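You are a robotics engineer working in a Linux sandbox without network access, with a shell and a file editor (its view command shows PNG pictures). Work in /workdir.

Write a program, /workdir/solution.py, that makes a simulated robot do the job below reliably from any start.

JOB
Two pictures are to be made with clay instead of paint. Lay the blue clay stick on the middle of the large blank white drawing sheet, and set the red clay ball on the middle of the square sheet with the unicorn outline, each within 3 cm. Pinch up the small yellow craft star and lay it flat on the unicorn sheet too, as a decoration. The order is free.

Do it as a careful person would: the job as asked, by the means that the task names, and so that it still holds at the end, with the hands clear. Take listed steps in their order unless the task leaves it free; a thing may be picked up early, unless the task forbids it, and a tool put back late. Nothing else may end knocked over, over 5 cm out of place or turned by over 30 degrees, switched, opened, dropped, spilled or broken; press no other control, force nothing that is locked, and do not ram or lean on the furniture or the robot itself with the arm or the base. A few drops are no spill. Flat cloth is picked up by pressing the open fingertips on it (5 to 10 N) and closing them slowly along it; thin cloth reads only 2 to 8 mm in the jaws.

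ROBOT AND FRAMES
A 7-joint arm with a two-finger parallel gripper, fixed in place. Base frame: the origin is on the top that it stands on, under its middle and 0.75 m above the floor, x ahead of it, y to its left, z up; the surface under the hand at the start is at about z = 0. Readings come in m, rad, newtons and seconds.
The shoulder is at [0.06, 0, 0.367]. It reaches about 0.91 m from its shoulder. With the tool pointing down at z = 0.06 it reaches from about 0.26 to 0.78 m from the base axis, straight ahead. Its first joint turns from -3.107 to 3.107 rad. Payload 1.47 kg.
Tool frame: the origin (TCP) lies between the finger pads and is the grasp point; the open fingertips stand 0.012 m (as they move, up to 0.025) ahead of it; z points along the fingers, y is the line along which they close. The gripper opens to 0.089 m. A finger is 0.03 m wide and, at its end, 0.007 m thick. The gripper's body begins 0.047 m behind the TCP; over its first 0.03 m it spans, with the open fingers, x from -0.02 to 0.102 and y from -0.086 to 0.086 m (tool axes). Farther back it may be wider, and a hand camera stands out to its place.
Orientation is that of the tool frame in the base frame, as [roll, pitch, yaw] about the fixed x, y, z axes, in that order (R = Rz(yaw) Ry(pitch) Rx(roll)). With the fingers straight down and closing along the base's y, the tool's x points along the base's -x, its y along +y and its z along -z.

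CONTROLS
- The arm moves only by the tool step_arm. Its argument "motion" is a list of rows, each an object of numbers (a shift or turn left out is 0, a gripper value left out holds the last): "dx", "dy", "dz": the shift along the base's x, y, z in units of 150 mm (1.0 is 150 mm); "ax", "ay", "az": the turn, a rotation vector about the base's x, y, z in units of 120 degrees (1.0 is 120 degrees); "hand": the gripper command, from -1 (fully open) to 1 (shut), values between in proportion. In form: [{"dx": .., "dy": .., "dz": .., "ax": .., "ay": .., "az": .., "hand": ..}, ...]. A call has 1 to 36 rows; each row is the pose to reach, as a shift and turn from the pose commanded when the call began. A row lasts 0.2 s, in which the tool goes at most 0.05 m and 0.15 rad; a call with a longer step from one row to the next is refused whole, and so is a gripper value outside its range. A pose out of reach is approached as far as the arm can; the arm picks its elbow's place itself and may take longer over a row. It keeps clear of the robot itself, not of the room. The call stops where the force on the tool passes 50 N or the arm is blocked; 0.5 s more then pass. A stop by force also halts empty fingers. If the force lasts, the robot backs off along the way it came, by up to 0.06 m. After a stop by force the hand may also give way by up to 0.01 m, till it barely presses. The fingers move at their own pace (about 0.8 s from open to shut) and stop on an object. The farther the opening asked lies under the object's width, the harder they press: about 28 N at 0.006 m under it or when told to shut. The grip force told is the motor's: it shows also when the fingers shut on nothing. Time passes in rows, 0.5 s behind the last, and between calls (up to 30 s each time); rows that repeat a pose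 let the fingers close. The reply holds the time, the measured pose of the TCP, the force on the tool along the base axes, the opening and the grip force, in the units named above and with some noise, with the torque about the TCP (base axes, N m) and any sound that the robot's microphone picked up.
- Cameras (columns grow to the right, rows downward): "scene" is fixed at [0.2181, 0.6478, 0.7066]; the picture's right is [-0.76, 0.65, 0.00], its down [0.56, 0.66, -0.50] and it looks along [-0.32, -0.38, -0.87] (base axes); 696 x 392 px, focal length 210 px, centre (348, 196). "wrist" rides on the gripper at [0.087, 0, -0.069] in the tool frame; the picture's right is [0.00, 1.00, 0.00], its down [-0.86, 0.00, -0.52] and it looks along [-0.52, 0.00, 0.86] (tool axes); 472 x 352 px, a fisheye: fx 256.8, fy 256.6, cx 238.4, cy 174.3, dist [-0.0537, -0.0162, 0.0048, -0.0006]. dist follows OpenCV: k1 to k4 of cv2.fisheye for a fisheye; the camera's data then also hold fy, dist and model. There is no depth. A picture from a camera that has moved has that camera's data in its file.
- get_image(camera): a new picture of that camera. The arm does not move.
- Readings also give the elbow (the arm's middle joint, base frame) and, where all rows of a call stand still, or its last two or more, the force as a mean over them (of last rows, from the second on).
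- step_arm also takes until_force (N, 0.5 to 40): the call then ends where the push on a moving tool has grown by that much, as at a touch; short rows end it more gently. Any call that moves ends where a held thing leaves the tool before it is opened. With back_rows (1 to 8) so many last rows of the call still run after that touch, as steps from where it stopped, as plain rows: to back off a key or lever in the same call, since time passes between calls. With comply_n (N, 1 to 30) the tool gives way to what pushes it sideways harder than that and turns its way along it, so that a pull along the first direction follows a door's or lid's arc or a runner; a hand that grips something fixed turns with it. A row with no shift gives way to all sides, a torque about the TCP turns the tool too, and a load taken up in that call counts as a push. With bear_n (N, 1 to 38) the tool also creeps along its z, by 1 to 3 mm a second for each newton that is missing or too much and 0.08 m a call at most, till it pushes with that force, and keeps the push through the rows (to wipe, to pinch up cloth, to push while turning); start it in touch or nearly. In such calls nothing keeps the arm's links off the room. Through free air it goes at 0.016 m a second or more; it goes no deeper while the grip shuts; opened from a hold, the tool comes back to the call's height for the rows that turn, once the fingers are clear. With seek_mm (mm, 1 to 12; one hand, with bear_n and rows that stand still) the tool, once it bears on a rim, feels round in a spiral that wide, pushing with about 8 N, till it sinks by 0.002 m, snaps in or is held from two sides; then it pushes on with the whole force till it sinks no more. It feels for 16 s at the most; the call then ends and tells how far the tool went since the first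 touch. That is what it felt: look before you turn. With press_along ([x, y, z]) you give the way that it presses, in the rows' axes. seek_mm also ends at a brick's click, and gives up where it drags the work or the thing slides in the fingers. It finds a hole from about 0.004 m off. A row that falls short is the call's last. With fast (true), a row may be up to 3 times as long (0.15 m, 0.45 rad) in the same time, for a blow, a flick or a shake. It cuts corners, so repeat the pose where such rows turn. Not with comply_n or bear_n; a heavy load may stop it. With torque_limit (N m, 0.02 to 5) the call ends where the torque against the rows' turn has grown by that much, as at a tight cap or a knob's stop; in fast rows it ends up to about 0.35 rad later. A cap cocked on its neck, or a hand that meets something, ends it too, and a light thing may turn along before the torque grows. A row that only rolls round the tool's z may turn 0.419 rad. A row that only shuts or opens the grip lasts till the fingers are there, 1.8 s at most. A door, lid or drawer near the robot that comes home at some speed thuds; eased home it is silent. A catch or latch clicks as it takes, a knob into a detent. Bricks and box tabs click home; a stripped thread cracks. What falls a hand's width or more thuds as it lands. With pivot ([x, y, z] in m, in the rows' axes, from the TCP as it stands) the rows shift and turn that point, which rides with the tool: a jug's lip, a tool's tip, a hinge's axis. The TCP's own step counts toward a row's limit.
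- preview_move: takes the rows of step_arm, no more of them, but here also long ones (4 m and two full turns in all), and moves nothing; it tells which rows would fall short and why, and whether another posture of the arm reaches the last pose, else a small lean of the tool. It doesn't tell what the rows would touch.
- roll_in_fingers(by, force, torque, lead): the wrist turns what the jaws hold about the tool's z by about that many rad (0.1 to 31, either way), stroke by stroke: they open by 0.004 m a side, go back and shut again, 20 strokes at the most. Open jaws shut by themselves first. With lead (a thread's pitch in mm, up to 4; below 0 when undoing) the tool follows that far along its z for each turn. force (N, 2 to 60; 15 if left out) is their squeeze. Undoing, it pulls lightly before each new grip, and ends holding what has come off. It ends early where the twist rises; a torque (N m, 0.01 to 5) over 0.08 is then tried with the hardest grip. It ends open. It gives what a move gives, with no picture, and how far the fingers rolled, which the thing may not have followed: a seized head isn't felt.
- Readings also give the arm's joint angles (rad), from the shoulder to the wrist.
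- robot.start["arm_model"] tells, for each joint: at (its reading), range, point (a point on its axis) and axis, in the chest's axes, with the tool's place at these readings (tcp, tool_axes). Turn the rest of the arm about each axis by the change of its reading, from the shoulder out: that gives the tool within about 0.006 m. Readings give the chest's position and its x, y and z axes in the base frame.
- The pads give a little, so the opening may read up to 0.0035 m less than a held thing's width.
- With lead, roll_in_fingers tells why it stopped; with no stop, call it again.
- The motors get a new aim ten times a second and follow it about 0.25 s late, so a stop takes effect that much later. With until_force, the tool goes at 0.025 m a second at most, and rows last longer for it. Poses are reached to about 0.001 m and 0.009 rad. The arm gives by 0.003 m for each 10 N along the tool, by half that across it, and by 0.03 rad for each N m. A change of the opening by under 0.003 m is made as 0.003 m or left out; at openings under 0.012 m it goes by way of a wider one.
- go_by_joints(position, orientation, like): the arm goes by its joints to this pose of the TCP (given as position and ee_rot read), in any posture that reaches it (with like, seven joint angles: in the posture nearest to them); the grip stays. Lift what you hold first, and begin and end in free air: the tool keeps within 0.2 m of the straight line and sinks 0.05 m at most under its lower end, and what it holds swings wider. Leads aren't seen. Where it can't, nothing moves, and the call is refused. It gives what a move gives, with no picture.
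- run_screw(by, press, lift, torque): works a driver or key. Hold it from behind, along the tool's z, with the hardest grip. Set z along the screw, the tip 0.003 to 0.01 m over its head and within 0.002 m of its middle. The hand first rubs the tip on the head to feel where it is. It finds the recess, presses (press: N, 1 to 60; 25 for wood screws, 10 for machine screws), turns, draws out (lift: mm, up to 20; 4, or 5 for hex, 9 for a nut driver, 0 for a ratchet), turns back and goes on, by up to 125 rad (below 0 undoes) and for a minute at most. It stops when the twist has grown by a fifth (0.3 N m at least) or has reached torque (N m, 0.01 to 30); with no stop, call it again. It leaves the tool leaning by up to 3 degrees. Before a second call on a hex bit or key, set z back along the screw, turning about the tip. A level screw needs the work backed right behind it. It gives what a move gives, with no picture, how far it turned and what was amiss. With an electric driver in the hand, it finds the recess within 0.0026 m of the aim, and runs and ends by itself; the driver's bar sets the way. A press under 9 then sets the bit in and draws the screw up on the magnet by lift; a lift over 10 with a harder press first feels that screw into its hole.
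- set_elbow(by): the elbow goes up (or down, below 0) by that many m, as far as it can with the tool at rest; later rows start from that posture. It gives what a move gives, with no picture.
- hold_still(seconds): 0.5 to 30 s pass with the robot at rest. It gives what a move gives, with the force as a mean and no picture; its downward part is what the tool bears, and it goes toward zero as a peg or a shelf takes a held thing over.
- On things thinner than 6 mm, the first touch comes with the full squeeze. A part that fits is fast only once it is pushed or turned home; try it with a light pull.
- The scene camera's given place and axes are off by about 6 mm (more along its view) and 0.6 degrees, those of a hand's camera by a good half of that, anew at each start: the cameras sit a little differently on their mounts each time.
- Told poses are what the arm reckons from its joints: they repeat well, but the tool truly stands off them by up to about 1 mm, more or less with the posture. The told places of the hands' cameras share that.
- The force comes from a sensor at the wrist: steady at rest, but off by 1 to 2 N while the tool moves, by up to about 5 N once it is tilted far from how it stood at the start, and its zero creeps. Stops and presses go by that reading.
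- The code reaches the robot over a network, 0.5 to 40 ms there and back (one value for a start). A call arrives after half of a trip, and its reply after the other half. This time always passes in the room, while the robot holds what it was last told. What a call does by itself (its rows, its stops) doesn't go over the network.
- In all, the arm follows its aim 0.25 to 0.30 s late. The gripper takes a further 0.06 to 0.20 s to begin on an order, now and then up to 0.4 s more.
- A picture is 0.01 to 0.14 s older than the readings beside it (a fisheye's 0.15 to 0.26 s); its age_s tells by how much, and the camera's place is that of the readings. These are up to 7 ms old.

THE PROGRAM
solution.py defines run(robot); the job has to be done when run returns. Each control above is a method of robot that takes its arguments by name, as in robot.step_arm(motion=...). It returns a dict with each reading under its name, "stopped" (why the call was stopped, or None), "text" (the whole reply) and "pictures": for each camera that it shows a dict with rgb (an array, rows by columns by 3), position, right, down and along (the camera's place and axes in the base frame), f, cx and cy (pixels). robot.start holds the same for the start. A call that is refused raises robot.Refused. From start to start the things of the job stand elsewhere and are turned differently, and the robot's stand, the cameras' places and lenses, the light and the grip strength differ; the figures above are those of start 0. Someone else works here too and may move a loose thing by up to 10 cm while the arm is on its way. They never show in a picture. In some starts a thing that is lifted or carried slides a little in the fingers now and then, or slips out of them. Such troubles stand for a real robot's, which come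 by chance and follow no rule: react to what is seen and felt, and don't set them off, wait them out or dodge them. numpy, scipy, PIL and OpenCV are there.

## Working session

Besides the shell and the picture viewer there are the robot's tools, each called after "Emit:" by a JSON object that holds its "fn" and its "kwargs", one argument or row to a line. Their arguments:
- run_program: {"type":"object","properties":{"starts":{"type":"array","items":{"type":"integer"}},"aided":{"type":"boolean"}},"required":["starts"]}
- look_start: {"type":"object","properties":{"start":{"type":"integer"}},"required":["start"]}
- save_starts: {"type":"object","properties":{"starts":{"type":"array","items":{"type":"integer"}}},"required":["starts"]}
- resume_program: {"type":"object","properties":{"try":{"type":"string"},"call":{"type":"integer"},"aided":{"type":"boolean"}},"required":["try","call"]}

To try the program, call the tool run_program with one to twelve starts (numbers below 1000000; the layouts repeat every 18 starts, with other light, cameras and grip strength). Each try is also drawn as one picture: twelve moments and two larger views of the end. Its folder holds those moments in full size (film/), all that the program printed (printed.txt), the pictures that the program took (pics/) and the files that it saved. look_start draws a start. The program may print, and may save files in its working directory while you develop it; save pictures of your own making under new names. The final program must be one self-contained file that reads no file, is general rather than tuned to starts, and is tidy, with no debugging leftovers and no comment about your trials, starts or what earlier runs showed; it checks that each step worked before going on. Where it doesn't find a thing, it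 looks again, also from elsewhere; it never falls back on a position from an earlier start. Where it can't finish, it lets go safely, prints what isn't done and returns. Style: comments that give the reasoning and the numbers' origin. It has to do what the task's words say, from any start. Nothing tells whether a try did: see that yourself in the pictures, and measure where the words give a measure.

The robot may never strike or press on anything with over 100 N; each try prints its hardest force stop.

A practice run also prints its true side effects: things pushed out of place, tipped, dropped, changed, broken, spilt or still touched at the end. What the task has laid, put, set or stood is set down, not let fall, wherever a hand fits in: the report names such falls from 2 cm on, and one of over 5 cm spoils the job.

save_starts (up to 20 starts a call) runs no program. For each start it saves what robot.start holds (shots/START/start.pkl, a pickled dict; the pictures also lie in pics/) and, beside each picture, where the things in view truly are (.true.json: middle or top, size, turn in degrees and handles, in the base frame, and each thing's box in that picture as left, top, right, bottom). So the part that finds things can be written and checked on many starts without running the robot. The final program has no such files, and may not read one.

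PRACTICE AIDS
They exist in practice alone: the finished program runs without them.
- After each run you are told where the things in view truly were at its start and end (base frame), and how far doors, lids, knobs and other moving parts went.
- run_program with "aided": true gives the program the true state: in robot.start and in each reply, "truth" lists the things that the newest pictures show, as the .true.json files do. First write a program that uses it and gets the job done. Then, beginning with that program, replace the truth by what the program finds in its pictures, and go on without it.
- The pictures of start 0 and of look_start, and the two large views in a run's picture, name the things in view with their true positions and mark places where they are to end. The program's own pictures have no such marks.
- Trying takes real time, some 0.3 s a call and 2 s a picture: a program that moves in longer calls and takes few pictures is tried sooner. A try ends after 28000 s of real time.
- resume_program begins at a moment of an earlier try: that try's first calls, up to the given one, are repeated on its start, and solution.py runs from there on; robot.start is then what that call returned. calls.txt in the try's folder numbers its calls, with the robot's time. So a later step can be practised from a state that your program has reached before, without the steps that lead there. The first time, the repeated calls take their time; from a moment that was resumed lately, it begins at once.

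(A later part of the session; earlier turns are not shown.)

Emit:
{"fn": "run_program", "kwargs": {
  "starts": [6,9,10,11,14,15,16,17]
}}

```text
start 6: the program ran to its end; ended at 176 s after 109 calls; force stops 0; side effects: none; picture: runs/028_start6/film.png
truly, at the start (base frame, m): clay stick middle [0.212, 0.467, 0.005]; drawing sheet middle [0.028, 0.58, 0.0], its own corners [[0.076, 0.405, 0.0], [0.21, 0.567, 0.0], [-0.019, 0.756, 0.0], [-0.153, 0.594, 0.0]], 100% lying open; clay ball middle [0.438, 0.241, 0.008]; unicorn outline sheet middle [0.297, 0.311, 0.0], its own corners [[0.149, 0.303, 0.001], [0.305, 0.163, 0.0], [0.445, 0.319, 0.0], [0.289, 0.46, 0.0]], 100% lying open; craft star middle [0.353, 0.014, 0.003], turned -156.0 degrees; pale paper sheet middle [0.07, 0.233, 0.0], its own corners [[0.034, 0.055, 0.001], [0.226, 0.14, 0.001], [0.105, 0.411, 0.0], [-0.086, 0.326, 0.0]], 100% lying open; paper sheet middle [0.076, 0.202, 0.0], its own corners [[0.043, 0.023, 0.0], [0.233, 0.112, 0.0], [0.108, 0.381, 0.0], [-0.082, 0.292, 0.0]], 100% lying open; paper sheet middle [0.006, 0.146, 0.001], its own corners [[-0.123, 0.017, 0.0], [0.084, -0.018, 0.0], [0.134, 0.274, 0.001], [-0.073, 0.31, 0.001]], 100% lying open; paper sheet middle [-0.026, 0.216, 0.001], its own corners [[-0.013, 0.034, 0.0], [0.149, 0.168, 0.001], [-0.041, 0.395, 0.008], [-0.202, 0.263, 0.001]], 100% lying open; paper sheet middle [-0.088, 0.187, 0.0], its own corners [[-0.082, 0.006, 0.0], [0.085, 0.132, 0.001], [-0.094, 0.369, 0.0], [-0.261, 0.242, 0.0]], 100% lying open
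truly, at the end (base frame, m): clay stick middle [0.027, 0.583, 0.005]; drawing sheet middle [0.028, 0.581, 0.0], its own corners [[0.076, 0.405, 0.0], [0.21, 0.567, 0.0], [-0.019, 0.756, 0.0], [-0.153, 0.594, 0.0]], 100% lying open; clay ball middle [0.296, 0.309, 0.008]; unicorn outline sheet middle [0.297, 0.312, 0.0], its own corners [[0.149, 0.304, 0.001], [0.305, 0.164, 0.0], [0.445, 0.32, 0.0], [0.289, 0.46, 0.0]], 100% lying open; craft star middle [0.296, 0.262, 0.003], turned -116.0 degrees; pale paper sheet middle [0.07, 0.233, 0.0], its own corners [[0.034, 0.055, 0.001], [0.226, 0.14, 0.001], [0.105, 0.411, 0.0], [-0.086, 0.326, 0.0]], 100% lying open; paper sheet middle [0.076, 0.202, 0.0], its own corners [[0.043, 0.023, 0.0], [0.233, 0.112, 0.0], [0.108, 0.381, 0.0], [-0.082, 0.292, 0.0]], 100% lying open; paper sheet middle [0.006, 0.146, 0.001], its own corners [[-0.123, 0.017, 0.0], [0.084, -0.018, 0.0], [0.134, 0.274, 0.001], [-0.073, 0.31, 0.001]], 100% lying open; paper sheet middle [-0.026, 0.216, 0.001], its own corners [[-0.012, 0.034, 0.0], [0.149, 0.168, 0.001], [-0.041, 0.395, 0.008], [-0.202, 0.263, 0.001]], 100% lying open
truly, parts that move: pencil tin lid turns from 0 (shut) to 115 (open) degrees: -0 at the start, -0 to -0 on the way, -0 at the end
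DEBUG tilt [0.355 0.014] [   1. -102.]
DEBUG star 0.0245 2.8 [-1.3, 1.1, 4.4]
DEBUG tilt [0.297 0.263] [ 1. 10.]
Done: the blue clay stick is on the drawing sheet.
Done: the yellow craft star is on the unicorn sheet.
Done: the red clay ball is on the unicorn sheet.

start 9: the program ran to its end; ended at 167 s after 108 calls; force stops 0; side effects: none; picture: runs/028_start9/film.png
truly, at the start (base frame, m): clay stick middle [0.247, 0.431, 0.005]; drawing sheet middle [0.064, 0.545, 0.0], its own corners [[0.111, 0.369, 0.0], [0.245, 0.531, 0.0], [0.016, 0.72, 0.0], [-0.118, 0.558, 0.0]], 100% lying open; clay ball middle [0.473, 0.206, 0.008]; unicorn outline sheet middle [0.332, 0.276, 0.0], its own corners [[0.184, 0.268, 0.001], [0.34, 0.128, 0.0], [0.481, 0.284, 0.0], [0.324, 0.424, 0.0]], 100% lying open; craft star middle [0.364, 0.083, 0.003], turned -127.0 degrees; eraser middle [0.622, -0.056, 0.006], turned -45.0 degrees; pencil tin lid middle [0.468, -0.183, 0.017], turned to -0.0 degrees (shut 0.0, open 115.0); pencil tin middle [0.47, -0.18, 0.008], turned -45.0 degrees; small rolling pin middle [0.369, -0.253, 0.015], turned -42.0 degrees; clay ball middle [0.255, -0.239, 0.012]; rubber stamp middle [0.629, -0.304, 0.039], turned -35.0 degrees; clay ball middle [0.231, -0.26, 0.013]; rainbow outline sheet middle [0.76, -0.173, 0.0], its own corners [[0.612, -0.168, 0.0], [0.755, -0.321, 0.0], [0.909, -0.178, 0.0], [0.765, -0.025, 0.0]], 100% lying open
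truly, at the end (base frame, m): clay stick middle [0.064, 0.548, 0.005]; drawing sheet middle [0.064, 0.545, 0.0], its own corners [[0.111, 0.369, 0.0], [0.245, 0.531, 0.0], [0.017, 0.721, 0.0], [-0.117, 0.559, 0.0]], 100% lying open; clay ball middle [0.333, 0.277, 0.009]; unicorn outline sheet middle [0.333, 0.276, 0.0], its own corners [[0.184, 0.268, 0.001], [0.341, 0.128, 0.0], [0.481, 0.285, 0.0], [0.324, 0.425, 0.0]], 100% lying open; craft star middle [0.332, 0.228, 0.003], turned -106.0 degrees; pale paper sheet middle [0.105, 0.198, 0.0], its own corners [[0.07, 0.019, 0.001], [0.262, 0.105, 0.001], [0.141, 0.376, 0.0], [-0.051, 0.291, 0.0]], 100% lying open; paper sheet middle [0.111, 0.167, 0.0], its own corners [[0.079, -0.012, 0.0], [0.269, 0.076, 0.0], [0.143, 0.346, 0.0], [-0.047, 0.257, 0.0]], 100% lying open; paper sheet middle [0.041, 0.111, 0.001], its own corners [[-0.088, -0.018, 0.0], [0.119, -0.054, 0.0], [0.169, 0.239, 0.001], [-0.037, 0.275, 0.001]], 100% lying open; paper sheet middle [0.009, 0.18, 0.001], its own corners [[0.023, -0.001, 0.0], [0.185, 0.133, 0.001], [-0.006, 0.36, 0.008], [-0.167, 0.228, 0.001]], 100% lying open
truly, parts that move: pencil tin lid turns from 0 (shut) to 115 (open) degrees: -0 at the start, -0 to -0 on the way, -0 at the end
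DEBUG tilt [0.367 0.083] [ 2. -0.]
DEBUG star 0.0245 3.0 [0.2, -0.1, 1.1]
DEBUG tilt [0.335 0.228] [  4. -51.]
Done: the blue clay stick is on the drawing sheet.
Done: the yellow craft star is on the unicorn sheet.
Done: the red clay ball is on the unicorn sheet.

start 10: the program ran to its end; ended at 169 s after 105 calls; force stops 0; side effects: none; picture: runs/028_start10/film.png
truly, at the start (base frame, m): clay stick middle [0.283, 0.467, 0.005]; drawing sheet middle [0.099, 0.58, 0.0], its own corners [[0.147, 0.405, 0.0], [0.281, 0.567, 0.0], [0.051, 0.756, 0.0], [-0.082, 0.594, 0.0]], 100% lying open; clay ball middle [0.509, 0.241, 0.008]; unicorn outline sheet middle [0.368, 0.311, 0.0], its own corners [[0.219, 0.303, 0.001], [0.375, 0.163, 0.0], [0.516, 0.319, 0.0], [0.36, 0.46, 0.0]], 100% lying open; craft star middle [0.44, 0.196, 0.003], turned 179.0 degrees; pale paper sheet middle [0.141, 0.233, 0.0], its own corners [[0.105, 0.055, 0.001], [0.297, 0.14, 0.001], [0.176, 0.411, 0.0], [-0.016, 0.326, 0.0]], 100% lying open; paper sheet middle [0.146, 0.202, 0.0], its own corners [[0.114, 0.023, 0.0], [0.304, 0.112, 0.0], [0.179, 0.381, 0.0], [-0.012, 0.292, 0.0]], 100% lying open; paper sheet middle [0.044, 0.216, 0.001], its own corners [[0.058, 0.034, 0.0], [0.22, 0.168, 0.001], [0.03, 0.395, 0.008], [-0.131, 0.263, 0.001]], 100% lying open; artificial succulent middle [-0.135, 0.38, 0.087], turned -45.0 degrees; pencil middle [-0.096, 0.523, 0.003], turned 130.0 degrees; paper sheet middle [0.076, 0.146, 0.001], its own corners [[-0.052, 0.017, 0.0], [0.155, -0.018, 0.0], [0.205, 0.274, 0.001], [-0.002, 0.31, 0.001]], 100% lying open; paper sheet middle [-0.017, 0.187, 0.0], its own corners [[-0.011, 0.006, 0.0], [0.156, 0.132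, 0.001], [-0.023, 0.369, 0.0], [-0.191, 0.242, 0.0]], 100% lying open
truly, at the end (base frame, m): clay stick middle [0.101, 0.581, 0.005]; drawing sheet middle [0.1, 0.58, 0.0], its own corners [[0.148, 0.404, 0.0], [0.281, 0.567, 0.0], [0.052, 0.755, 0.0], [-0.082, 0.593, 0.0]], 100% lying open; clay ball middle [0.366, 0.31, 0.009]; unicorn outline sheet middle [0.367, 0.31, 0.0], its own corners [[0.218, 0.302, 0.001], [0.375, 0.162, 0.0], [0.515, 0.318, 0.0], [0.359, 0.458, 0.0]], 100% lying open; craft star middle [0.403, 0.281, 0.003], turned -170.0 degrees; pale paper sheet middle [0.141, 0.233, 0.0], its own corners [[0.105, 0.055, 0.001], [0.297, 0.14, 0.001], [0.176, 0.411, 0.0], [-0.016, 0.326, 0.0]], 100% lying open; paper sheet middle [0.146, 0.202, 0.0], its own corners [[0.114, 0.023, 0.0], [0.304, 0.112, 0.0], [0.179, 0.381, 0.0], [-0.012, 0.292, 0.0]], 100% lying open; paper sheet middle [0.076, 0.146, 0.001], its own corners [[-0.052, 0.017, 0.0], [0.155, -0.018, 0.0], [0.205, 0.274, 0.001], [-0.002, 0.31, 0.001]], 100% lying open; paper sheet middle [0.044, 0.216, 0.001], its own corners [[0.058, 0.034, 0.0], [0.22, 0.168, 0.001], [0.03, 0.395, 0.008], [-0.131, 0.263, 0.001]], 100% lying open
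truly, parts that move: pencil tin lid turns from 0 (shut) to 115 (open) degrees: -0 at the start, -0 to -0 on the way, -0 at the end
DEBUG tilt [0.442 0.195] [ 3. 17.]
DEBUG star 0.0245 2.1 [0.1, 0.3, 0.6]
DEBUG tilt [0.405 0.282] [  1. -44.]
Done: the blue clay stick is on the drawing sheet.
Done: the yellow craft star is on the unicorn sheet.
Done: the red clay ball is on the unicorn sheet.

start 11: the program ran to its end; ended at 213 s after 131 calls; force stops 0; side effects: none; picture: runs/028_start11/film.png
truly, at the start (base frame, m): clay stick middle [0.176, 0.502, 0.005]; drawing sheet middle [-0.007, 0.616, 0.0], its own corners [[0.041, 0.44, 0.0], [0.174, 0.602, 0.0], [-0.055, 0.791, 0.0], [-0.188, 0.629, 0.0]], 100% lying open; clay ball middle [0.402, 0.276, 0.008]; unicorn outline sheet middle [0.261, 0.347, 0.0], its own corners [[0.113, 0.339, 0.001], [0.269, 0.198, 0.0], [0.41, 0.354, 0.0], [0.254, 0.495, 0.0]], 100% lying open; craft star middle [0.524, 0.149, 0.003], turned -30.0 degrees; pencil tin lid middle [0.397, -0.112, 0.017], turned to -0.0 degrees (shut 0.0, open 115.0); eraser middle [0.552, 0.014, 0.006], turned -45.0 degrees; pencil tin middle [0.4, -0.109, 0.008], turned -45.0 degrees; rubber stamp middle [0.559, -0.233, 0.039], turned -35.0 degrees; small rolling pin middle [0.298, -0.183, 0.015], turned -42.0 degrees; rainbow outline sheet middle [0.689, -0.102, 0.0], its own corners [[0.541, -0.097, 0.0], [0.684, -0.251, 0.0], [0.838, -0.107, 0.0], [0.695, 0.046, 0.0]], 100% lying open; craft star middle [0.47, -0.304, 0.007], turned 29.0 degrees; craft star middle [0.5, -0.32, 0.007], turned -8.0 degrees; craft star middle [0.445, -0.328, 0.007], turned 66.0 degrees; sharpener switch middle [0.359, -0.386,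 0.102], slid to 0.0 (shut 0.0, open 0.012); craft star middle [0.475, -0.331, 0.007], turned 140.0 degrees
truly, at the end (base frame, m): clay stick middle [-0.007, 0.616, 0.005]; drawing sheet middle [-0.007, 0.615, 0.0], its own corners [[0.041, 0.44, 0.0], [0.174, 0.602, 0.0], [-0.055, 0.791, 0.0], [-0.188, 0.629, 0.0]], 100% lying open; clay ball middle [0.261, 0.342, 0.008]; unicorn outline sheet middle [0.262, 0.347, 0.0], its own corners [[0.113, 0.339, 0.001], [0.269, 0.199, 0.0], [0.41, 0.355, 0.0], [0.254, 0.495, 0.0]], 100% lying open; craft star middle [0.297, 0.309, 0.003], turned -13.0 degrees; pale paper sheet middle [0.035, 0.268, 0.0], its own corners [[-0.001, 0.09, 0.001], [0.191, 0.175, 0.001], [0.07, 0.447, 0.0], [-0.122, 0.361, 0.0]], 100% lying open; paper sheet middle [0.04, 0.237, 0.0], its own corners [[0.008, 0.058, 0.0], [0.198, 0.147, 0.0], [0.073, 0.416, 0.0], [-0.118, 0.328, 0.0]], 100% lying open; paper sheet middle [-0.03, 0.181, 0.001], its own corners [[-0.158, 0.053, 0.0], [0.049, 0.017, 0.0], [0.099, 0.31, 0.001], [-0.108, 0.345, 0.001]], 100% lying open; paper sheet middle [-0.062, 0.251, 0.001], its own corners [[-0.048, 0.07, 0.0], [0.114, 0.204, 0.001], [-0.076, 0.43, 0.008], [-0.237, 0.298, 0.001]], 100% lying open
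truly, parts that move: pencil tin lid turns from 0 (shut) to 115 (open) degrees: -0 at the start, -0 to -0 on the way, -0 at the end; sharpener switch slides from 0 (shut) to 12 (open) mm: 0 at the start, 0 to 0 on the way, 0 at the end
DEBUG tilt [0.526 0.152] [ 2. 24.]
The yellow craft star is not where the hand went; looking again.
DEBUG tilt [0.466 0.215] [ 2. 20.]
DEBUG star 0.0244 3.9 [-0.2, 0.2, 3.0]
DEBUG tilt [0.297 0.312] [  1. -30.]
Done: the blue clay stick is on the drawing sheet.
Done: the yellow craft star is on the unicorn sheet.
Done: the red clay ball is on the unicorn sheet.

start 14: the program ran to its end; ended at 171 s after 108 calls; force stops 0; side effects: none; picture: runs/028_start14/film.png
truly, at the start (base frame, m): clay stick middle [0.283, 0.467, 0.005]; drawing sheet middle [0.099, 0.58, 0.0], its own corners [[0.147, 0.405, 0.0], [0.281, 0.567, 0.0], [0.051, 0.756, 0.0], [-0.082, 0.594, 0.0]], 100% lying open; clay ball middle [0.509, 0.241, 0.008]; unicorn outline sheet middle [0.368, 0.311, 0.0], its own corners [[0.219, 0.303, 0.001], [0.375, 0.163, 0.0], [0.516, 0.319, 0.0], [0.36, 0.46, 0.0]], 100% lying open; craft star middle [0.561, 0.245, 0.003], turned -10.0 degrees; pale paper sheet middle [0.141, 0.233, 0.0], its own corners [[0.105, 0.055, 0.001], [0.297, 0.14, 0.001], [0.176, 0.411, 0.0], [-0.016, 0.326, 0.0]], 100% lying open; paper sheet middle [0.146, 0.202, 0.0], its own corners [[0.114, 0.023, 0.0], [0.304, 0.112, 0.0], [0.179, 0.381, 0.0], [-0.012, 0.292, 0.0]], 100% lying open
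truly, at the end (base frame, m): clay stick middle [0.098, 0.582, 0.005]; drawing sheet middle [0.099, 0.581, 0.0], its own corners [[0.147, 0.405, 0.0], [0.28, 0.567, 0.0], [0.051, 0.756, 0.0], [-0.082, 0.594, 0.0]], 100% lying open; clay ball middle [0.367, 0.31, 0.008]; unicorn outline sheet middle [0.368, 0.312, 0.0], its own corners [[0.22, 0.304, 0.001], [0.376, 0.164, 0.0], [0.517, 0.32, 0.0], [0.361, 0.46, 0.0]], 100% lying open; craft star middle [0.418, 0.312, 0.003], turned 3.0 degrees; pale paper sheet middle [0.141, 0.233, 0.0], its own corners [[0.105, 0.055, 0.001], [0.297, 0.14, 0.001], [0.176, 0.411, 0.0], [-0.016, 0.326, 0.0]], 100% lying open; paper sheet middle [0.146, 0.202, 0.0], its own corners [[0.114, 0.023, 0.0], [0.304, 0.112, 0.0], [0.179, 0.381, 0.0], [-0.012, 0.292, 0.0]], 100% lying open; paper sheet middle [0.076, 0.146, 0.001], its own corners [[-0.052, 0.017, 0.0], [0.155, -0.018, 0.0], [0.205, 0.274, 0.001], [-0.002, 0.31, 0.001]], 100% lying open; paper sheet middle [0.044, 0.216, 0.001], its own corners [[0.058, 0.034, 0.0], [0.22, 0.168, 0.001], [0.03, 0.395, 0.008], [-0.131, 0.263, 0.001]], 100% lying open
truly, parts that move: pencil tin lid turns from 0 (shut) to 115 (open) degrees: -0 at the start, -0 to -0 on the way, -0 at the end
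DEBUG tilt [0.563 0.247] [  3. 116.]
DEBUG star 0.0245 1.7 [0.2, -0.2, 1.1]
DEBUG tilt [0.419 0.314] [  1. -88.]
Done: the blue clay stick is on the drawing sheet.
Done: the yellow craft star is on the unicorn sheet.
Done: the red clay ball is on the unicorn sheet.

start 15: the program ran to its end; ended at 173 s after 106 calls; force stops 0; side effects: none; picture: runs/028_start15/film.png
truly, at the start (base frame, m): clay stick middle [0.176, 0.502, 0.005]; drawing sheet middle [-0.007, 0.616, 0.0], its own corners [[0.041, 0.44, 0.0], [0.174, 0.602, 0.0], [-0.055, 0.791, 0.0], [-0.188, 0.629, 0.0]], 100% lying open; clay ball middle [0.402, 0.276, 0.008]; unicorn outline sheet middle [0.261, 0.347, 0.0], its own corners [[0.113, 0.339, 0.001], [0.269, 0.198, 0.0], [0.41, 0.354, 0.0], [0.254, 0.495, 0.0]], 100% lying open; craft star middle [0.462, 0.266, 0.003], turned -97.0 degrees; pale paper sheet middle [0.035, 0.268, 0.0], its own corners [[-0.001, 0.09, 0.001], [0.191, 0.175, 0.001], [0.07, 0.447, 0.0], [-0.122, 0.361, 0.0]], 100% lying open; paper sheet middle [0.04, 0.237, 0.0], its own corners [[0.008, 0.058, 0.0], [0.198, 0.147, 0.0], [0.073, 0.416, 0.0], [-0.118, 0.328, 0.0]], 100% lying open; paper sheet middle [-0.062, 0.251, 0.001], its own corners [[-0.048, 0.07, 0.0], [0.114, 0.204, 0.001], [-0.076, 0.43, 0.008], [-0.237, 0.298, 0.001]], 100% lying open; paper sheet middle [-0.03, 0.181, 0.001], its own corners [[-0.158, 0.053, 0.0], [0.049, 0.017, 0.0], [0.099, 0.31, 0.001], [-0.108, 0.345, 0.001]], 100% lying open; artificial succulent middle [-0.241, 0.415, 0.087], turned -45.0 degrees; paper sheet middle [-0.123, 0.223, 0.0], its own corners [[-0.117, 0.041, 0.0], [0.05, 0.168, 0.001], [-0.129, 0.404, 0.0], [-0.297, 0.278, 0.0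]], 100% lying open; pencil middle [-0.202, 0.559, 0.003], turned 130.0 degrees
truly, at the end (base frame, m): clay stick middle [-0.009, 0.616, 0.005]; drawing sheet middle [-0.008, 0.615, 0.0], its own corners [[0.04, 0.44, 0.0], [0.174, 0.602, 0.0], [-0.056, 0.791, 0.0], [-0.189, 0.628, 0.0]], 100% lying open; clay ball middle [0.259, 0.343, 0.008]; unicorn outline sheet middle [0.262, 0.347, 0.0], its own corners [[0.114, 0.34, 0.001], [0.27, 0.199, 0.0], [0.411, 0.355, 0.0], [0.255, 0.496, 0.0]], 100% lying open; craft star middle [0.294, 0.312, 0.003], turned -81.0 degrees; pale paper sheet middle [0.035, 0.268, 0.0], its own corners [[-0.001, 0.09, 0.001], [0.191, 0.175, 0.001], [0.07, 0.447, 0.0], [-0.122, 0.361, 0.0]], 100% lying open; paper sheet middle [0.04, 0.237, 0.0], its own corners [[0.008, 0.058, 0.0], [0.198, 0.147, 0.0], [0.073, 0.416, 0.0], [-0.118, 0.328, 0.0]], 100% lying open; paper sheet middle [-0.03, 0.181, 0.001], its own corners [[-0.158, 0.053, 0.0], [0.049, 0.017, 0.0], [0.099, 0.31, 0.001], [-0.108, 0.345, 0.001]], 100% lying open; paper sheet middle [-0.062, 0.251, 0.001], its own corners [[-0.048, 0.07, 0.0], [0.114, 0.204, 0.001], [-0.076, 0.43, 0.008], [-0.237, 0.298, 0.001]], 100% lying open
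truly, parts that move: pencil tin lid turns from 0 (shut) to 115 (open) degrees: -0 at the start, -0 to -0 on the way, -0 at the end
DEBUG tilt [0.465 0.268] [ 3. 29.]
DEBUG star 0.0244 3.2 [-0.7, -0.1, 2.8]
DEBUG tilt [0.296 0.313] [  2. 117.]
Done: the blue clay stick is on the drawing sheet.
Done: the yellow craft star is on the unicorn sheet.
Done: the red clay ball is on the unicorn sheet.

start 16: the program ran to its end; ended at 201 s after 131 calls; force stops 0; side effects: none; picture: runs/028_start16/film.png
truly, at the start (base frame, m): clay stick middle [0.283, 0.467, 0.005]; drawing sheet middle [0.099, 0.58, 0.0], its own corners [[0.147, 0.405, 0.0], [0.281, 0.567, 0.0], [0.051, 0.756, 0.0], [-0.082, 0.594, 0.0]], 100% lying open; clay ball middle [0.509, 0.241, 0.008]; unicorn outline sheet middle [0.368, 0.311, 0.0], its own corners [[0.219, 0.303, 0.001], [0.375, 0.163, 0.0], [0.516, 0.319, 0.0], [0.36, 0.46, 0.0]], 100% lying open; craft star middle [0.417, 0.046, 0.003], turned 27.0 degrees; pencil tin lid middle [0.503, -0.148, 0.017], turned to -0.0 degrees (shut 0.0, open 115.0); pencil tin middle [0.506, -0.145, 0.008], turned -45.0 degrees; eraser middle [0.658, -0.021, 0.006], turned -45.0 degrees; small rolling pin middle [0.404, -0.218, 0.015], turned -42.0 degrees; clay ball middle [0.291, -0.203, 0.012]; clay ball middle [0.267, -0.225, 0.013]; rubber stamp middle [0.665, -0.268, 0.039], turned -35.0 degrees; paper sheet middle [0.146, 0.202, 0.0], its own corners [[0.114, 0.023, 0.0], [0.304, 0.112, 0.0], [0.179, 0.381, 0.0], [-0.012, 0.292, 0.0]], 100% lying open; clay ball middle [0.247, -0.252, 0.013]
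truly, at the end (base frame, m): clay stick middle [0.099, 0.581, 0.005]; drawing sheet middle [0.099, 0.58, 0.0], its own corners [[0.147, 0.404, 0.0], [0.281, 0.566, 0.0], [0.052, 0.756, 0.0], [-0.082, 0.594, 0.0]], 100% lying open; clay ball middle [0.367, 0.31, 0.008]; unicorn outline sheet middle [0.369, 0.313, 0.0], its own corners [[0.221, 0.305, 0.001], [0.377, 0.165, 0.0], [0.518, 0.321, 0.0], [0.361, 0.461, 0.0]], 100% lying open; craft star middle [0.369, 0.26, 0.003], turned 51.0 degrees; pale paper sheet middle [0.141, 0.233, 0.0], its own corners [[0.105, 0.055, 0.001], [0.297, 0.14, 0.001], [0.176, 0.411, 0.0], [-0.016, 0.326, 0.0]], 100% lying open; paper sheet middle [0.146, 0.202, 0.0], its own corners [[0.114, 0.023, 0.0], [0.304, 0.112, 0.0], [0.179, 0.381, 0.0], [-0.012, 0.292, 0.0]], 100% lying open; paper sheet middle [0.076, 0.146, 0.001], its own corners [[-0.052, 0.017, 0.0], [0.155, -0.018, 0.0], [0.205, 0.274, 0.001], [-0.002, 0.31, 0.001]], 100% lying open; paper sheet middle [0.044, 0.216, 0.001], its own corners [[0.058, 0.034, 0.0], [0.22, 0.168, 0.001], [0.03, 0.395, 0.008], [-0.131, 0.263, 0.001]], 100% lying open
truly, parts that move: pencil tin lid turns from 0 (shut) to 115 (open) degrees: -0 at the start, -0 to -0 on the way, -0 at the end
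DEBUG tilt [0.419 0.048] [ 1. 10.]
DEBUG star 0.0266 0.1 [0.1, -0.1, -0.1]
No hold on the yellow craft star; trying again.
DEBUG tilt [0.419 0.045] [1. 9.]
DEBUG star 0.0244 1.5 [0.1, 0.8, 2.6]
DEBUG tilt [0.369 0.261] [  1. -38.]
Done: the blue clay stick is on the drawing sheet.
Done: the yellow craft star is on the unicorn sheet.
Done: the red clay ball is on the unicorn sheet.

start 17: the program ran to its end; ended at 208 s after 140 calls; force stops 0; side effects: none; picture: runs/028_start17/film.png
truly, at the start (base frame, m): clay stick middle [0.283, 0.467, 0.005]; drawing sheet middle [0.099, 0.58, 0.0], its own corners [[0.147, 0.405, 0.0], [0.281, 0.567, 0.0], [0.051, 0.756, 0.0], [-0.082, 0.594, 0.0]], 100% lying open; clay ball middle [0.509, 0.241, 0.008]; unicorn outline sheet middle [0.368, 0.311, 0.0], its own corners [[0.219, 0.303, 0.001], [0.375, 0.163, 0.0], [0.516, 0.319, 0.0], [0.36, 0.46, 0.0]], 100% lying open; craft star middle [0.545, 0.021, 0.003], turned -118.0 degrees; pale paper sheet middle [0.141, 0.233, 0.0], its own corners [[0.105, 0.055, 0.001], [0.297, 0.14, 0.001], [0.176, 0.411, 0.0], [-0.016, 0.326, 0.0]], 100% lying open; paper sheet middle [0.146, 0.202, 0.0], its own corners [[0.114, 0.023, 0.0], [0.304, 0.112, 0.0], [0.179, 0.381, 0.0], [-0.012, 0.292, 0.0]], 100% lying open; paper sheet middle [0.044, 0.216, 0.001], its own corners [[0.058, 0.034, 0.0], [0.22, 0.168, 0.001], [0.03, 0.395, 0.008], [-0.131, 0.263, 0.001]], 100% lying open; pencil middle [-0.096, 0.523, 0.003], turned 130.0 degrees; artificial succulent middle [-0.135, 0.38, 0.087], turned -45.0 degrees; paper sheet middle [0.076, 0.146, 0.001], its own corners [[-0.052, 0.017, 0.0], [0.155, -0.018, 0.0], [0.205, 0.274, 0.001], [-0.002, 0.31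, 0.001]], 100% lying open; paper sheet middle [-0.017, 0.187, 0.0], its own corners [[-0.011, 0.006, 0.0], [0.156, 0.132, 0.001], [-0.023, 0.369, 0.0], [-0.191, 0.242, 0.0]], 100% lying open
truly, at the end (base frame, m): clay stick middle [0.098, 0.581, 0.005]; drawing sheet middle [0.099, 0.58, 0.0], its own corners [[0.147, 0.405, 0.0], [0.28, 0.567, 0.0], [0.051, 0.756, 0.0], [-0.082, 0.594, 0.0]], 100% lying open; clay ball middle [0.367, 0.309, 0.008]; unicorn outline sheet middle [0.369, 0.312, 0.0], its own corners [[0.22, 0.306, 0.001], [0.375, 0.164, 0.0], [0.517, 0.319, 0.0], [0.362, 0.461, 0.0]], 100% lying open; craft star middle [0.402, 0.277, 0.003], turned -85.0 degrees; pale paper sheet middle [0.141, 0.233, 0.0], its own corners [[0.105, 0.055, 0.001], [0.297, 0.14, 0.001], [0.176, 0.411, 0.0], [-0.016, 0.326, 0.0]], 100% lying open; paper sheet middle [0.146, 0.202, 0.0], its own corners [[0.114, 0.023, 0.0], [0.304, 0.112, 0.0], [0.179, 0.381, 0.0], [-0.012, 0.292, 0.0]], 100% lying open; paper sheet middle [0.076, 0.146, 0.001], its own corners [[-0.052, 0.017, 0.0], [0.155, -0.018, 0.0], [0.205, 0.274, 0.001], [-0.002, 0.31, 0.001]], 100% lying open; paper sheet middle [0.044, 0.216, 0.001], its own corners [[0.058, 0.034, 0.0], [0.22, 0.168, 0.001], [0.03, 0.395, 0.008], [-0.131, 0.263, 0.001]], 100% lying open
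truly, parts that move: pencil tin lid turns from 0 (shut) to 115 (open) degrees: -0 at the start, -0 to -0 on the way, -0 at the end
DEBUG tilt [0.549 0.022] [  2. -64.]
DEBUG star 0.0244 2.5 [1.0, -0.5, 2.1]
DEBUG stop 95.9 stopped in row 4: the held thing left the too [0.5494 0.0204 0.0328]
The yellow craft star slipped out; looking for it.
DEBUG tilt [0.548 0.021] [2. 8.]
DEBUG star 0.0244 16.9 [-0.1, 0.3, 2.6]
DEBUG stop 111.4 stopped in row 3: the held thing left the too [0.5483 0.0205 0.0291]
The yellow craft star slipped out; looking for it.
DEBUG tilt [0.547 0.02 ] [   0. -136.]
DEBUG star 0.0244 2.1 [0.1, 0.2, 0.8]
DEBUG tilt [0.404 0.278] [  2. 113.]
Done: the blue clay stick is on the drawing sheet.
Done: the yellow craft star is on the unicorn sheet.
Done: the red clay ball is on the unicorn sheet.
```

```bash
cd /workdir && wc -l main.py && sed -n 1,330p main.py
```

```text
925 main.py
"""Make two clay pictures: the blue stick goes on the blank sheet, the red ball
and the yellow star on the unicorn sheet.

Everything is measured with the wrist camera on the table plane (z = 0). The
things are told by colour, size and shape. The sheets are white on a white
table, so several views are laid over each other and a rectangle is fitted to
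the faint edges. Each thing is carried low and set down by touch, and the work
is looked over and put right until a whole round finds nothing amiss.
"""
from collections import Counter, namedtuple

import cv2
import numpy as np
from scipy import ndimage
from scipy.optimize import least_squares
from scipy.spatial.transform import Rotation

# Hue in degrees and least saturation, with the table taken as white. Sizes in
# m; area is what the thing covers, middle the height of its outline.
Thing = namedtuple("Thing", "name hue sat length width area middle clay")
STICK = Thing("blue clay stick", 222, 0.45, 0.070, 0.020, 1500e-6, 0.0045, True)
BALL = Thing("red clay ball", 356, 0.45, 0.019, 0.018, 270e-6, 0.0085, True)
STAR = Thing("yellow craft star", 60, 0.26, 0.024, 0.023, 270e-6, 0.0020, False)

# The drawing sheet is A4; the unicorn is printed on a square of the same width.
Paper = namedtuple("Paper", "name size printed")
BLANK = Paper("drawing sheet", (0.297, 0.210), False)
UNICORN = Paper("unicorn sheet", (0.210, 0.210), True)

# The star goes before the ball, so that it cannot be in the way in the middle.
JOB = ((BLANK, (STICK,)), (UNICORN, (STAR, BALL)))
CLAY_OFF = 0.018   # of the 3 cm allowed, the rest is kept for errors of measuring
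STAR_OUT = 0.050   # from the middle: room for the fingers that bring the ball
# The star is a low pyramid. Face down it rests on its peak and two points,
# about 17 degrees off the level; a near look tells that within 3 degrees.
FLAT = np.radians(11)
TRIES = 24         # for each thing; a star that has fallen face down takes five

Sighting = namedtuple("Sighting", "xy angle outline misfit tilt raised")
Sheet = namedtuple("Sheet", "xy angle size sides score")

# The hand, from the robot's data sheet.
FULL_OPEN = 0.089
FINGER_WIDTH = 0.030
TIP_AHEAD = 0.025  # fingertips ahead of the TCP when nearly shut
OPEN_TIPS = np.array([[0.015, -0.0485, 0.0125],   # the edges of the open fingertips
                      [0.015, 0.0485, 0.0125]])   # that face the camera (tool axes)
REACH = (0.25, 0.78)
STAR_PINCH = 0.0232   # the star's width across its points: the pads then press with 1 to 4 N
AJAR = 0.036       # 5 mm to spare on each side of the widest thing, the star

# Heights of the TCP.
SWEEP_Z = 0.26
SAFE_Z = 0.22      # the fingertips clear cups and small plants
SHEET_Z = 0.15
HOVER_Z = 0.09
LOW_Z = TIP_AHEAD + 0.027   # clears erasers and clay, yet a slip is only a short fall

# Passes of the search as (radius, bearings in degrees). A view spans about 50
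# degrees of bearing, so steps of 30 also show what the fingers hide in one.
SWEEPS = ((0.50, (0, 30, 60, 90)), (0.58, (75, 45, 15, -15)),
          (0.50, (-30, -60, -90)), (0.38, (-30, 0, 30, 60, 90)))


def unit(angle):
    return np.array([np.cos(angle), np.sin(angle)])


def wrap(angle, period=2 * np.pi):
    return (angle + period / 2) % period - period / 2


def bearing(xy):
    return np.arctan2(xy[1], xy[0])


def distance(a, b):
    return float(np.hypot(a[0] - b[0], a[1] - b[1]))


def in_reach(xy):
    """Within the arm's reach, and on the part of the table that the sweeps show."""
    return REACH[0] <= np.hypot(*xy) <= REACH[1] and abs(bearing(xy)) < np.radians(112)


def inset(points, sheet):
    """How far these points lie inside the sheet's edges; below 0 outside."""
    axes = np.array([unit(sheet.angle), unit(sheet.angle + np.pi / 2)])
    return (np.array(sheet.size) / 2 - np.abs((points - sheet.xy) @ axes.T)).min(-1)


def strips(xy, yaw, along, across):
    """Points that fill two strips, mirrored about the line through xy at this yaw."""
    x, y = np.meshgrid(np.linspace(*along, 25), np.linspace(*across, 13))
    return xy + np.outer(np.append(x, x), unit(yaw)) + np.outer(np.append(y, -y), unit(yaw + np.pi / 2))


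def disc(radius):
    return cv2.getStructuringElement(cv2.MORPH_ELLIPSE, (2 * radius + 1,) * 2)


def grow(mask, radius):
    return cv2.dilate(mask.astype(np.uint8), disc(radius)) > 0


def shrink(mask, radius):
    return ~grow(~mask, radius)


def blur(image, sigma):
    return cv2.GaussianBlur(image.astype(np.float32), (0, 0), sigma)


# ---------------------------------------------------------------- one picture

class View:
    """A picture of the fisheye wrist camera, with its geometry and colours."""

    def __init__(self, picture, mount_error):
        self.cam = picture
        self.axes = np.array([picture[k] for k in ("right", "down", "along")], float)
        self.told = np.array(picture["position"], float)
        self.origin = self.told + mount_error @ self.axes
        self.rgb = picture["rgb"].astype(np.float32)
        height = self.rgb.shape[0]
        rows, cols = np.indices(self.rgb.shape[:2])
        # The lens's dark rim and the gripper's body (lowest 15 %) show no table.
        self.inside = np.hypot(cols - picture["cx"], rows - picture["cy"]) < 0.92 * picture["f"]
        self.inside &= (rows > 1) & (rows < 0.85 * height)
        self.inside &= (cols > 1) & (cols < cols.max() - 1)

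        # The table fills much of each view and is its whitest part: dividing by
        # its colour takes out exposure and colour cast.
        soft = blur(self.rgb, 0.7)
        darkest = soft.min(2)
        low, high = np.percentile(darkest[self.inside], [60, 85])
        self.white = np.median(soft[self.inside & (darkest >= low) & (darkest <= high)], axis=0)
        balanced = (soft / np.maximum(self.white, 1)).astype(np.float32)
        self.hue, self.sat, self.val = cv2.split(cv2.cvtColor(balanced, cv2.COLOR_RGB2HSV))
        self.pale = (self.sat < 0.14) & (self.val > 0.6)

        # The fingers are the black shapes that rise from the gripper's body.
        black = (self.val < 0.5) & (self.sat < 0.45) & (rows > 0.55 * height)
        _, labels = cv2.connectedComponents(grow(shrink(black, 2), 2).astype(np.uint8))
        roots = np.unique(labels[int(0.84 * height)])
        self.fingers = np.isin(labels, roots[roots > 0])
        self.clear = self.inside & ~grow(self.fingers, 2)

    def bend(self, theta):
        """OpenCV's fisheye model: angle off the axis to radius in the picture."""
        return theta * np.polyval([*self.cam["dist"][::-1], 1.0], theta ** 2)

    def pixels(self, points):
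        x, y, z = np.moveaxis((points - self.origin) @ self.axes.T, -1, 0)
        r = np.hypot(x, y) + 1e-9
        scale = self.bend(np.minimum(np.arctan2(r, z), 1.4)) / r
        return (self.cam["cx"] + self.cam["f"] * x * scale,
                self.cam["cy"] + self.cam["fy"] * y * scale)

    def on_plane(self, u, v, z):
        """Where the rays through these pixels meet the level plane at height z."""
        x = (u - self.cam["cx"]) / self.cam["f"]
        y = (v - self.cam["cy"]) / self.cam["fy"]
        r = np.hypot(x, y) + 1e-9
        thetas = np.linspace(0, 1.4, 300)
        scale = np.tan(np.interp(r, self.bend(thetas), thetas)) / r
        rays = np.stack([x * scale, y * scale, np.ones_like(r)], -1) @ self.axes
        drop = np.minimum(rays[..., 2:], -1e-3)
        return self.origin[:2] + rays[..., :2] * (z - self.origin[2]) / drop

    def colour_of(self, thing):
        return (np.abs(wrap(self.hue - thing.hue, 360)) < 16) & (self.sat > thing.sat) & (self.val > 0.12)

    def mount_error(self, position, rotation):
        """The shift of the camera (its own axes) that puts the fully open
        fingertips where this picture shows them, or None. The mount is off by
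        some 3 mm, which is most of the room around the star."""
        middle = int(self.cam["cx"])
        seen = []
        for first, last in ((0, middle), (middle, None)):
            v, u = np.nonzero(self.fingers[:, first:last])
            if len(v) < 500:
                return None
            top = np.sort(v)[8]   # the tip is 12 px wide: its first full row
            seen.append([first + u[v <= top + 4].mean(), top - 0.5])
        tips = position + OPEN_TIPS @ rotation.T + self.origin - self.told

        def miss(shift):
            return (np.stack(self.pixels(tips - shift @ self.axes), 1) - seen).ravel()

        fit = least_squares(miss, np.zeros(3), x_scale=1e-3)
        # A dark thing behind a finger makes for a poor fit or an absurd shift.
        return fit.x if np.abs(fit.fun).max() < 3 and np.linalg.norm(fit.x) < 0.016 else None

    def sightings(self, thing):
        """The wholly visible blobs that could be this thing. A misfit of 1.7
        takes a blob that is mostly surrounded by other things."""
        return [s for s in self.blobs(thing, self.clear) if s.misfit < 1.7]

    def sighting_at(self, thing, xy):
        """The thing right under the hand, or None. There it may touch the
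        hand's shadow, which is as black as the fingers."""
        return next((s for s in self.blobs(thing, self.inside) if distance(s.xy, xy) < 0.007), None)

    def blobs(self, thing, ground):
        count, labels, stats, _ = cv2.connectedComponentsWithStats(self.colour_of(thing).astype(np.uint8))
        masks = (labels == k for k in range(1, count) if 10 <= stats[k, cv2.CC_STAT_AREA] <= 15000)
        return filter(None, (self.measure(blob, thing) for blob in masks if ground[blob].all()))

    def measure(self, blob, thing):
        v, u = np.nonzero(blob)
        points = self.on_plane(u, v, thing.middle)
        steps = [self.on_plane(u + 1, v, thing.middle) - points, self.on_plane(u, v + 1, thing.middle) - points]
        areas = np.abs(np.linalg.det(np.stack(steps, -1)))
        pixel = np.sqrt(areas.mean())
        if not 0.4 < areas.sum() / thing.area < 1.8 or pixel > 0.004:
            return None
        xy = np.average(points, axis=0, weights=areas)
        outline = points - xy
        width, length = np.sort(cv2.minAreaRect((outline * 1000).astype(np.float32))[1]) / 1000 + pixel
        slack = 0.005 + 3 * pixel   # blur and visible flanks add to a thing seen from afar
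        if abs(length - thing.length) > slack + 0.1 * thing.length or abs(width - thing.width) > slack:
            return None
        # The fifth complex moment is about 0.65 of its bound for a five-pointed
        # star and nil for a ball; that shows once a point is some pixels wide.
        z = outline @ [1, 1j]
        fifth = np.sum(areas * z ** 5)
        starry = abs(fifth) / np.sum(areas * np.abs(z) ** 5)
        if pixel < 0.0015 and (starry > 0.3) != (thing is STAR):
            return None
        angle = np.angle(fifth) / 5 if thing is STAR else np.angle(np.sum(areas * z ** 2)) / 2
        # Look-alikes lie in a dish, a paint box or on a board, not on bare white.
        bare = self.pale[grow(blob, 6) & ~grow(blob, 3)].mean()
        misfit = abs(np.log(areas.sum() / thing.area)) + 2 * (1 - bare) + pixel / 0.005
        return Sighting(xy, angle, outline, misfit, *(self.lean(xy, outline, angle) if thing is STAR else (0, 0)))

    def lean(self, xy, outline, angle):
        """The star's tilt and the direction of its highest point. Lying flat it
        has the same spread every way; tilted, it is foreshortened, and its high
        side is thrown away from the camera."""
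        spread = np.cov(outline.T)
        slant = (xy - self.origin[:2]) / self.origin[2]

        def miss(slope):
            thrown = np.eye(2) + np.outer(slant, slope)
            model = thrown @ (np.eye(2) - np.outer(slope, slope) / (1 + slope @ slope)) @ thrown.T
            return (model / np.trace(model) - spread / np.trace(spread)).ravel()

        slope = least_squares(miss, np.zeros(2)).x
        return np.arctan(np.linalg.norm(slope)), bearing(slope) + wrap(angle - bearing(slope), 2 * np.pi / 5)

    def shows_between_pads(self, thing, position, rotation):
        """Whether the thing's colour fills the gap at the fingertips."""
        u, v = self.pixels(position + rotation.apply([0, 0, TIP_AHEAD - thing.middle]))
        rows, cols = np.indices(self.inside.shape)
        return self.colour_of(thing)[np.hypot(cols - u, rows - v) < 16].mean() > 0.3

    def crowding(self, ground):
        """The share of these points of the table that other things take up."""
        u, v = self.pixels(np.column_stack([ground, np.full(len(ground), 0.006)]))
        other = self.clear & ((self.sat > 0.15) | shrink(self.val < 0.4, 3))
        return ndimage.map_coordinates(other.astype(np.float32), [v, u], order=1).mean()


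# ----------------------------------------------------------- finding the sheets

class Plan:
    """Several views laid over each other on a square grid on the table."""

    def __init__(self, centre, half, cell):
        self.cell = cell
        steps = np.arange(-int(half / cell), int(half / cell) + 1) * cell
        x, y = np.meshgrid(centre[0] + steps, centre[1] + steps)
        self.points = np.dstack([x, y, np.zeros_like(x)])
        # Weighted sums over the views.
        self.slope = np.zeros(x.shape + (2,), np.float32)
        self.plain, self.seen, self.clutter, self.ink = np.zeros((4,) + x.shape, np.float32)

    def cells(self, length):
        return int(round(length / self.cell))

    def add(self, view):
        u, v = (a.astype(np.float32) for a in view.pixels(self.points))

        def lay(image):
            return cv2.remap(image.astype(np.float32), u, v, cv2.INTER_LINEAR)

        # A view counts by its pixels to a 2 mm square, as they average out grain.
        (uy, ux), (vy, vx) = np.gradient(u), np.gradient(v)
        trust = np.minimum(np.abs(ux * vy - uy * vx) * (0.002 / self.cell) ** 2, 2.0)
        trust *= lay(view.clear) > 0.99

        # Blue is left out: it is the first channel to burn out on this table.
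        grey = blur(view.rgb[..., :2].mean(2) / view.white[:2].mean(), 0.6) + 1e-3
        wiped = cv2.morphologyEx(grey, cv2.MORPH_CLOSE, disc(3))   # thin lines gone
        ink = (grey < 0.85 * wiped) & (wiped > 0.7) & ~grow(view.sat > 0.3, 3)
        # The floor is pale too, but grained. Shrinking takes off the halo that
        # this measure leaves around every edge.
        grain = np.sqrt(blur((blur(np.log(wiped), 1.5) - blur(np.log(wiped), 4)) ** 2, 4))
        clutter = shrink(grain > 0.006, 12) | (~view.pale & ~grow(ink, 1))
        # Paper is 2 to 4 % brighter than the table, so a steeper slope is
        # another thing's edge. Burnt-out white tells nothing about edges.
        steep = np.hypot(*np.gradient(blur(grey, 1.0))) > 0.022
        plain = view.clear & ~grow(steep | clutter, 3)
        burnt = blur(view.rgb[..., :2].min(2) >= 252, 2.0)
        weight = trust * shrink(lay(plain) > 0.99, 1) * (1.02 - lay(burnt) ** 2)

        dy, dx = np.gradient(lay(np.log(blur(grey, 0.7))))
        self.slope += np.dstack([dx, dy]) * weight[..., None]
        self.plain += weight
        self.seen += trust
        self.clutter += trust * lay(clutter)
        self.ink += trust * lay(grow(ink, 1))

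    def share(self, total):
        return total / (self.seen + 0.05)

    def edge_strength(self, slope, known, length):
        """For upright lines of this length: how clearly the brightness steps
        up across them, from -1 to 1 (a step of 2 % all along)."""
        piece = (1, self.cells(0.015) | 1)
        slope, known = cv2.blur(slope, piece), cv2.blur(known, piece)

        def across(image, sigma):
            return cv2.GaussianBlur(image, (0, 1), sigma / self.cell)

        # An edge is sharp; the slope of a shadow also lies beside the line.
        shading = across(slope, 0.009) / (across(known, 0.009) + 0.05)
        peak = across(slope, 0.0025) - across(known, 0.0025) * shading
        step = peak * 0.010 / self.cell   # these filters spread a step over 10 mm
```

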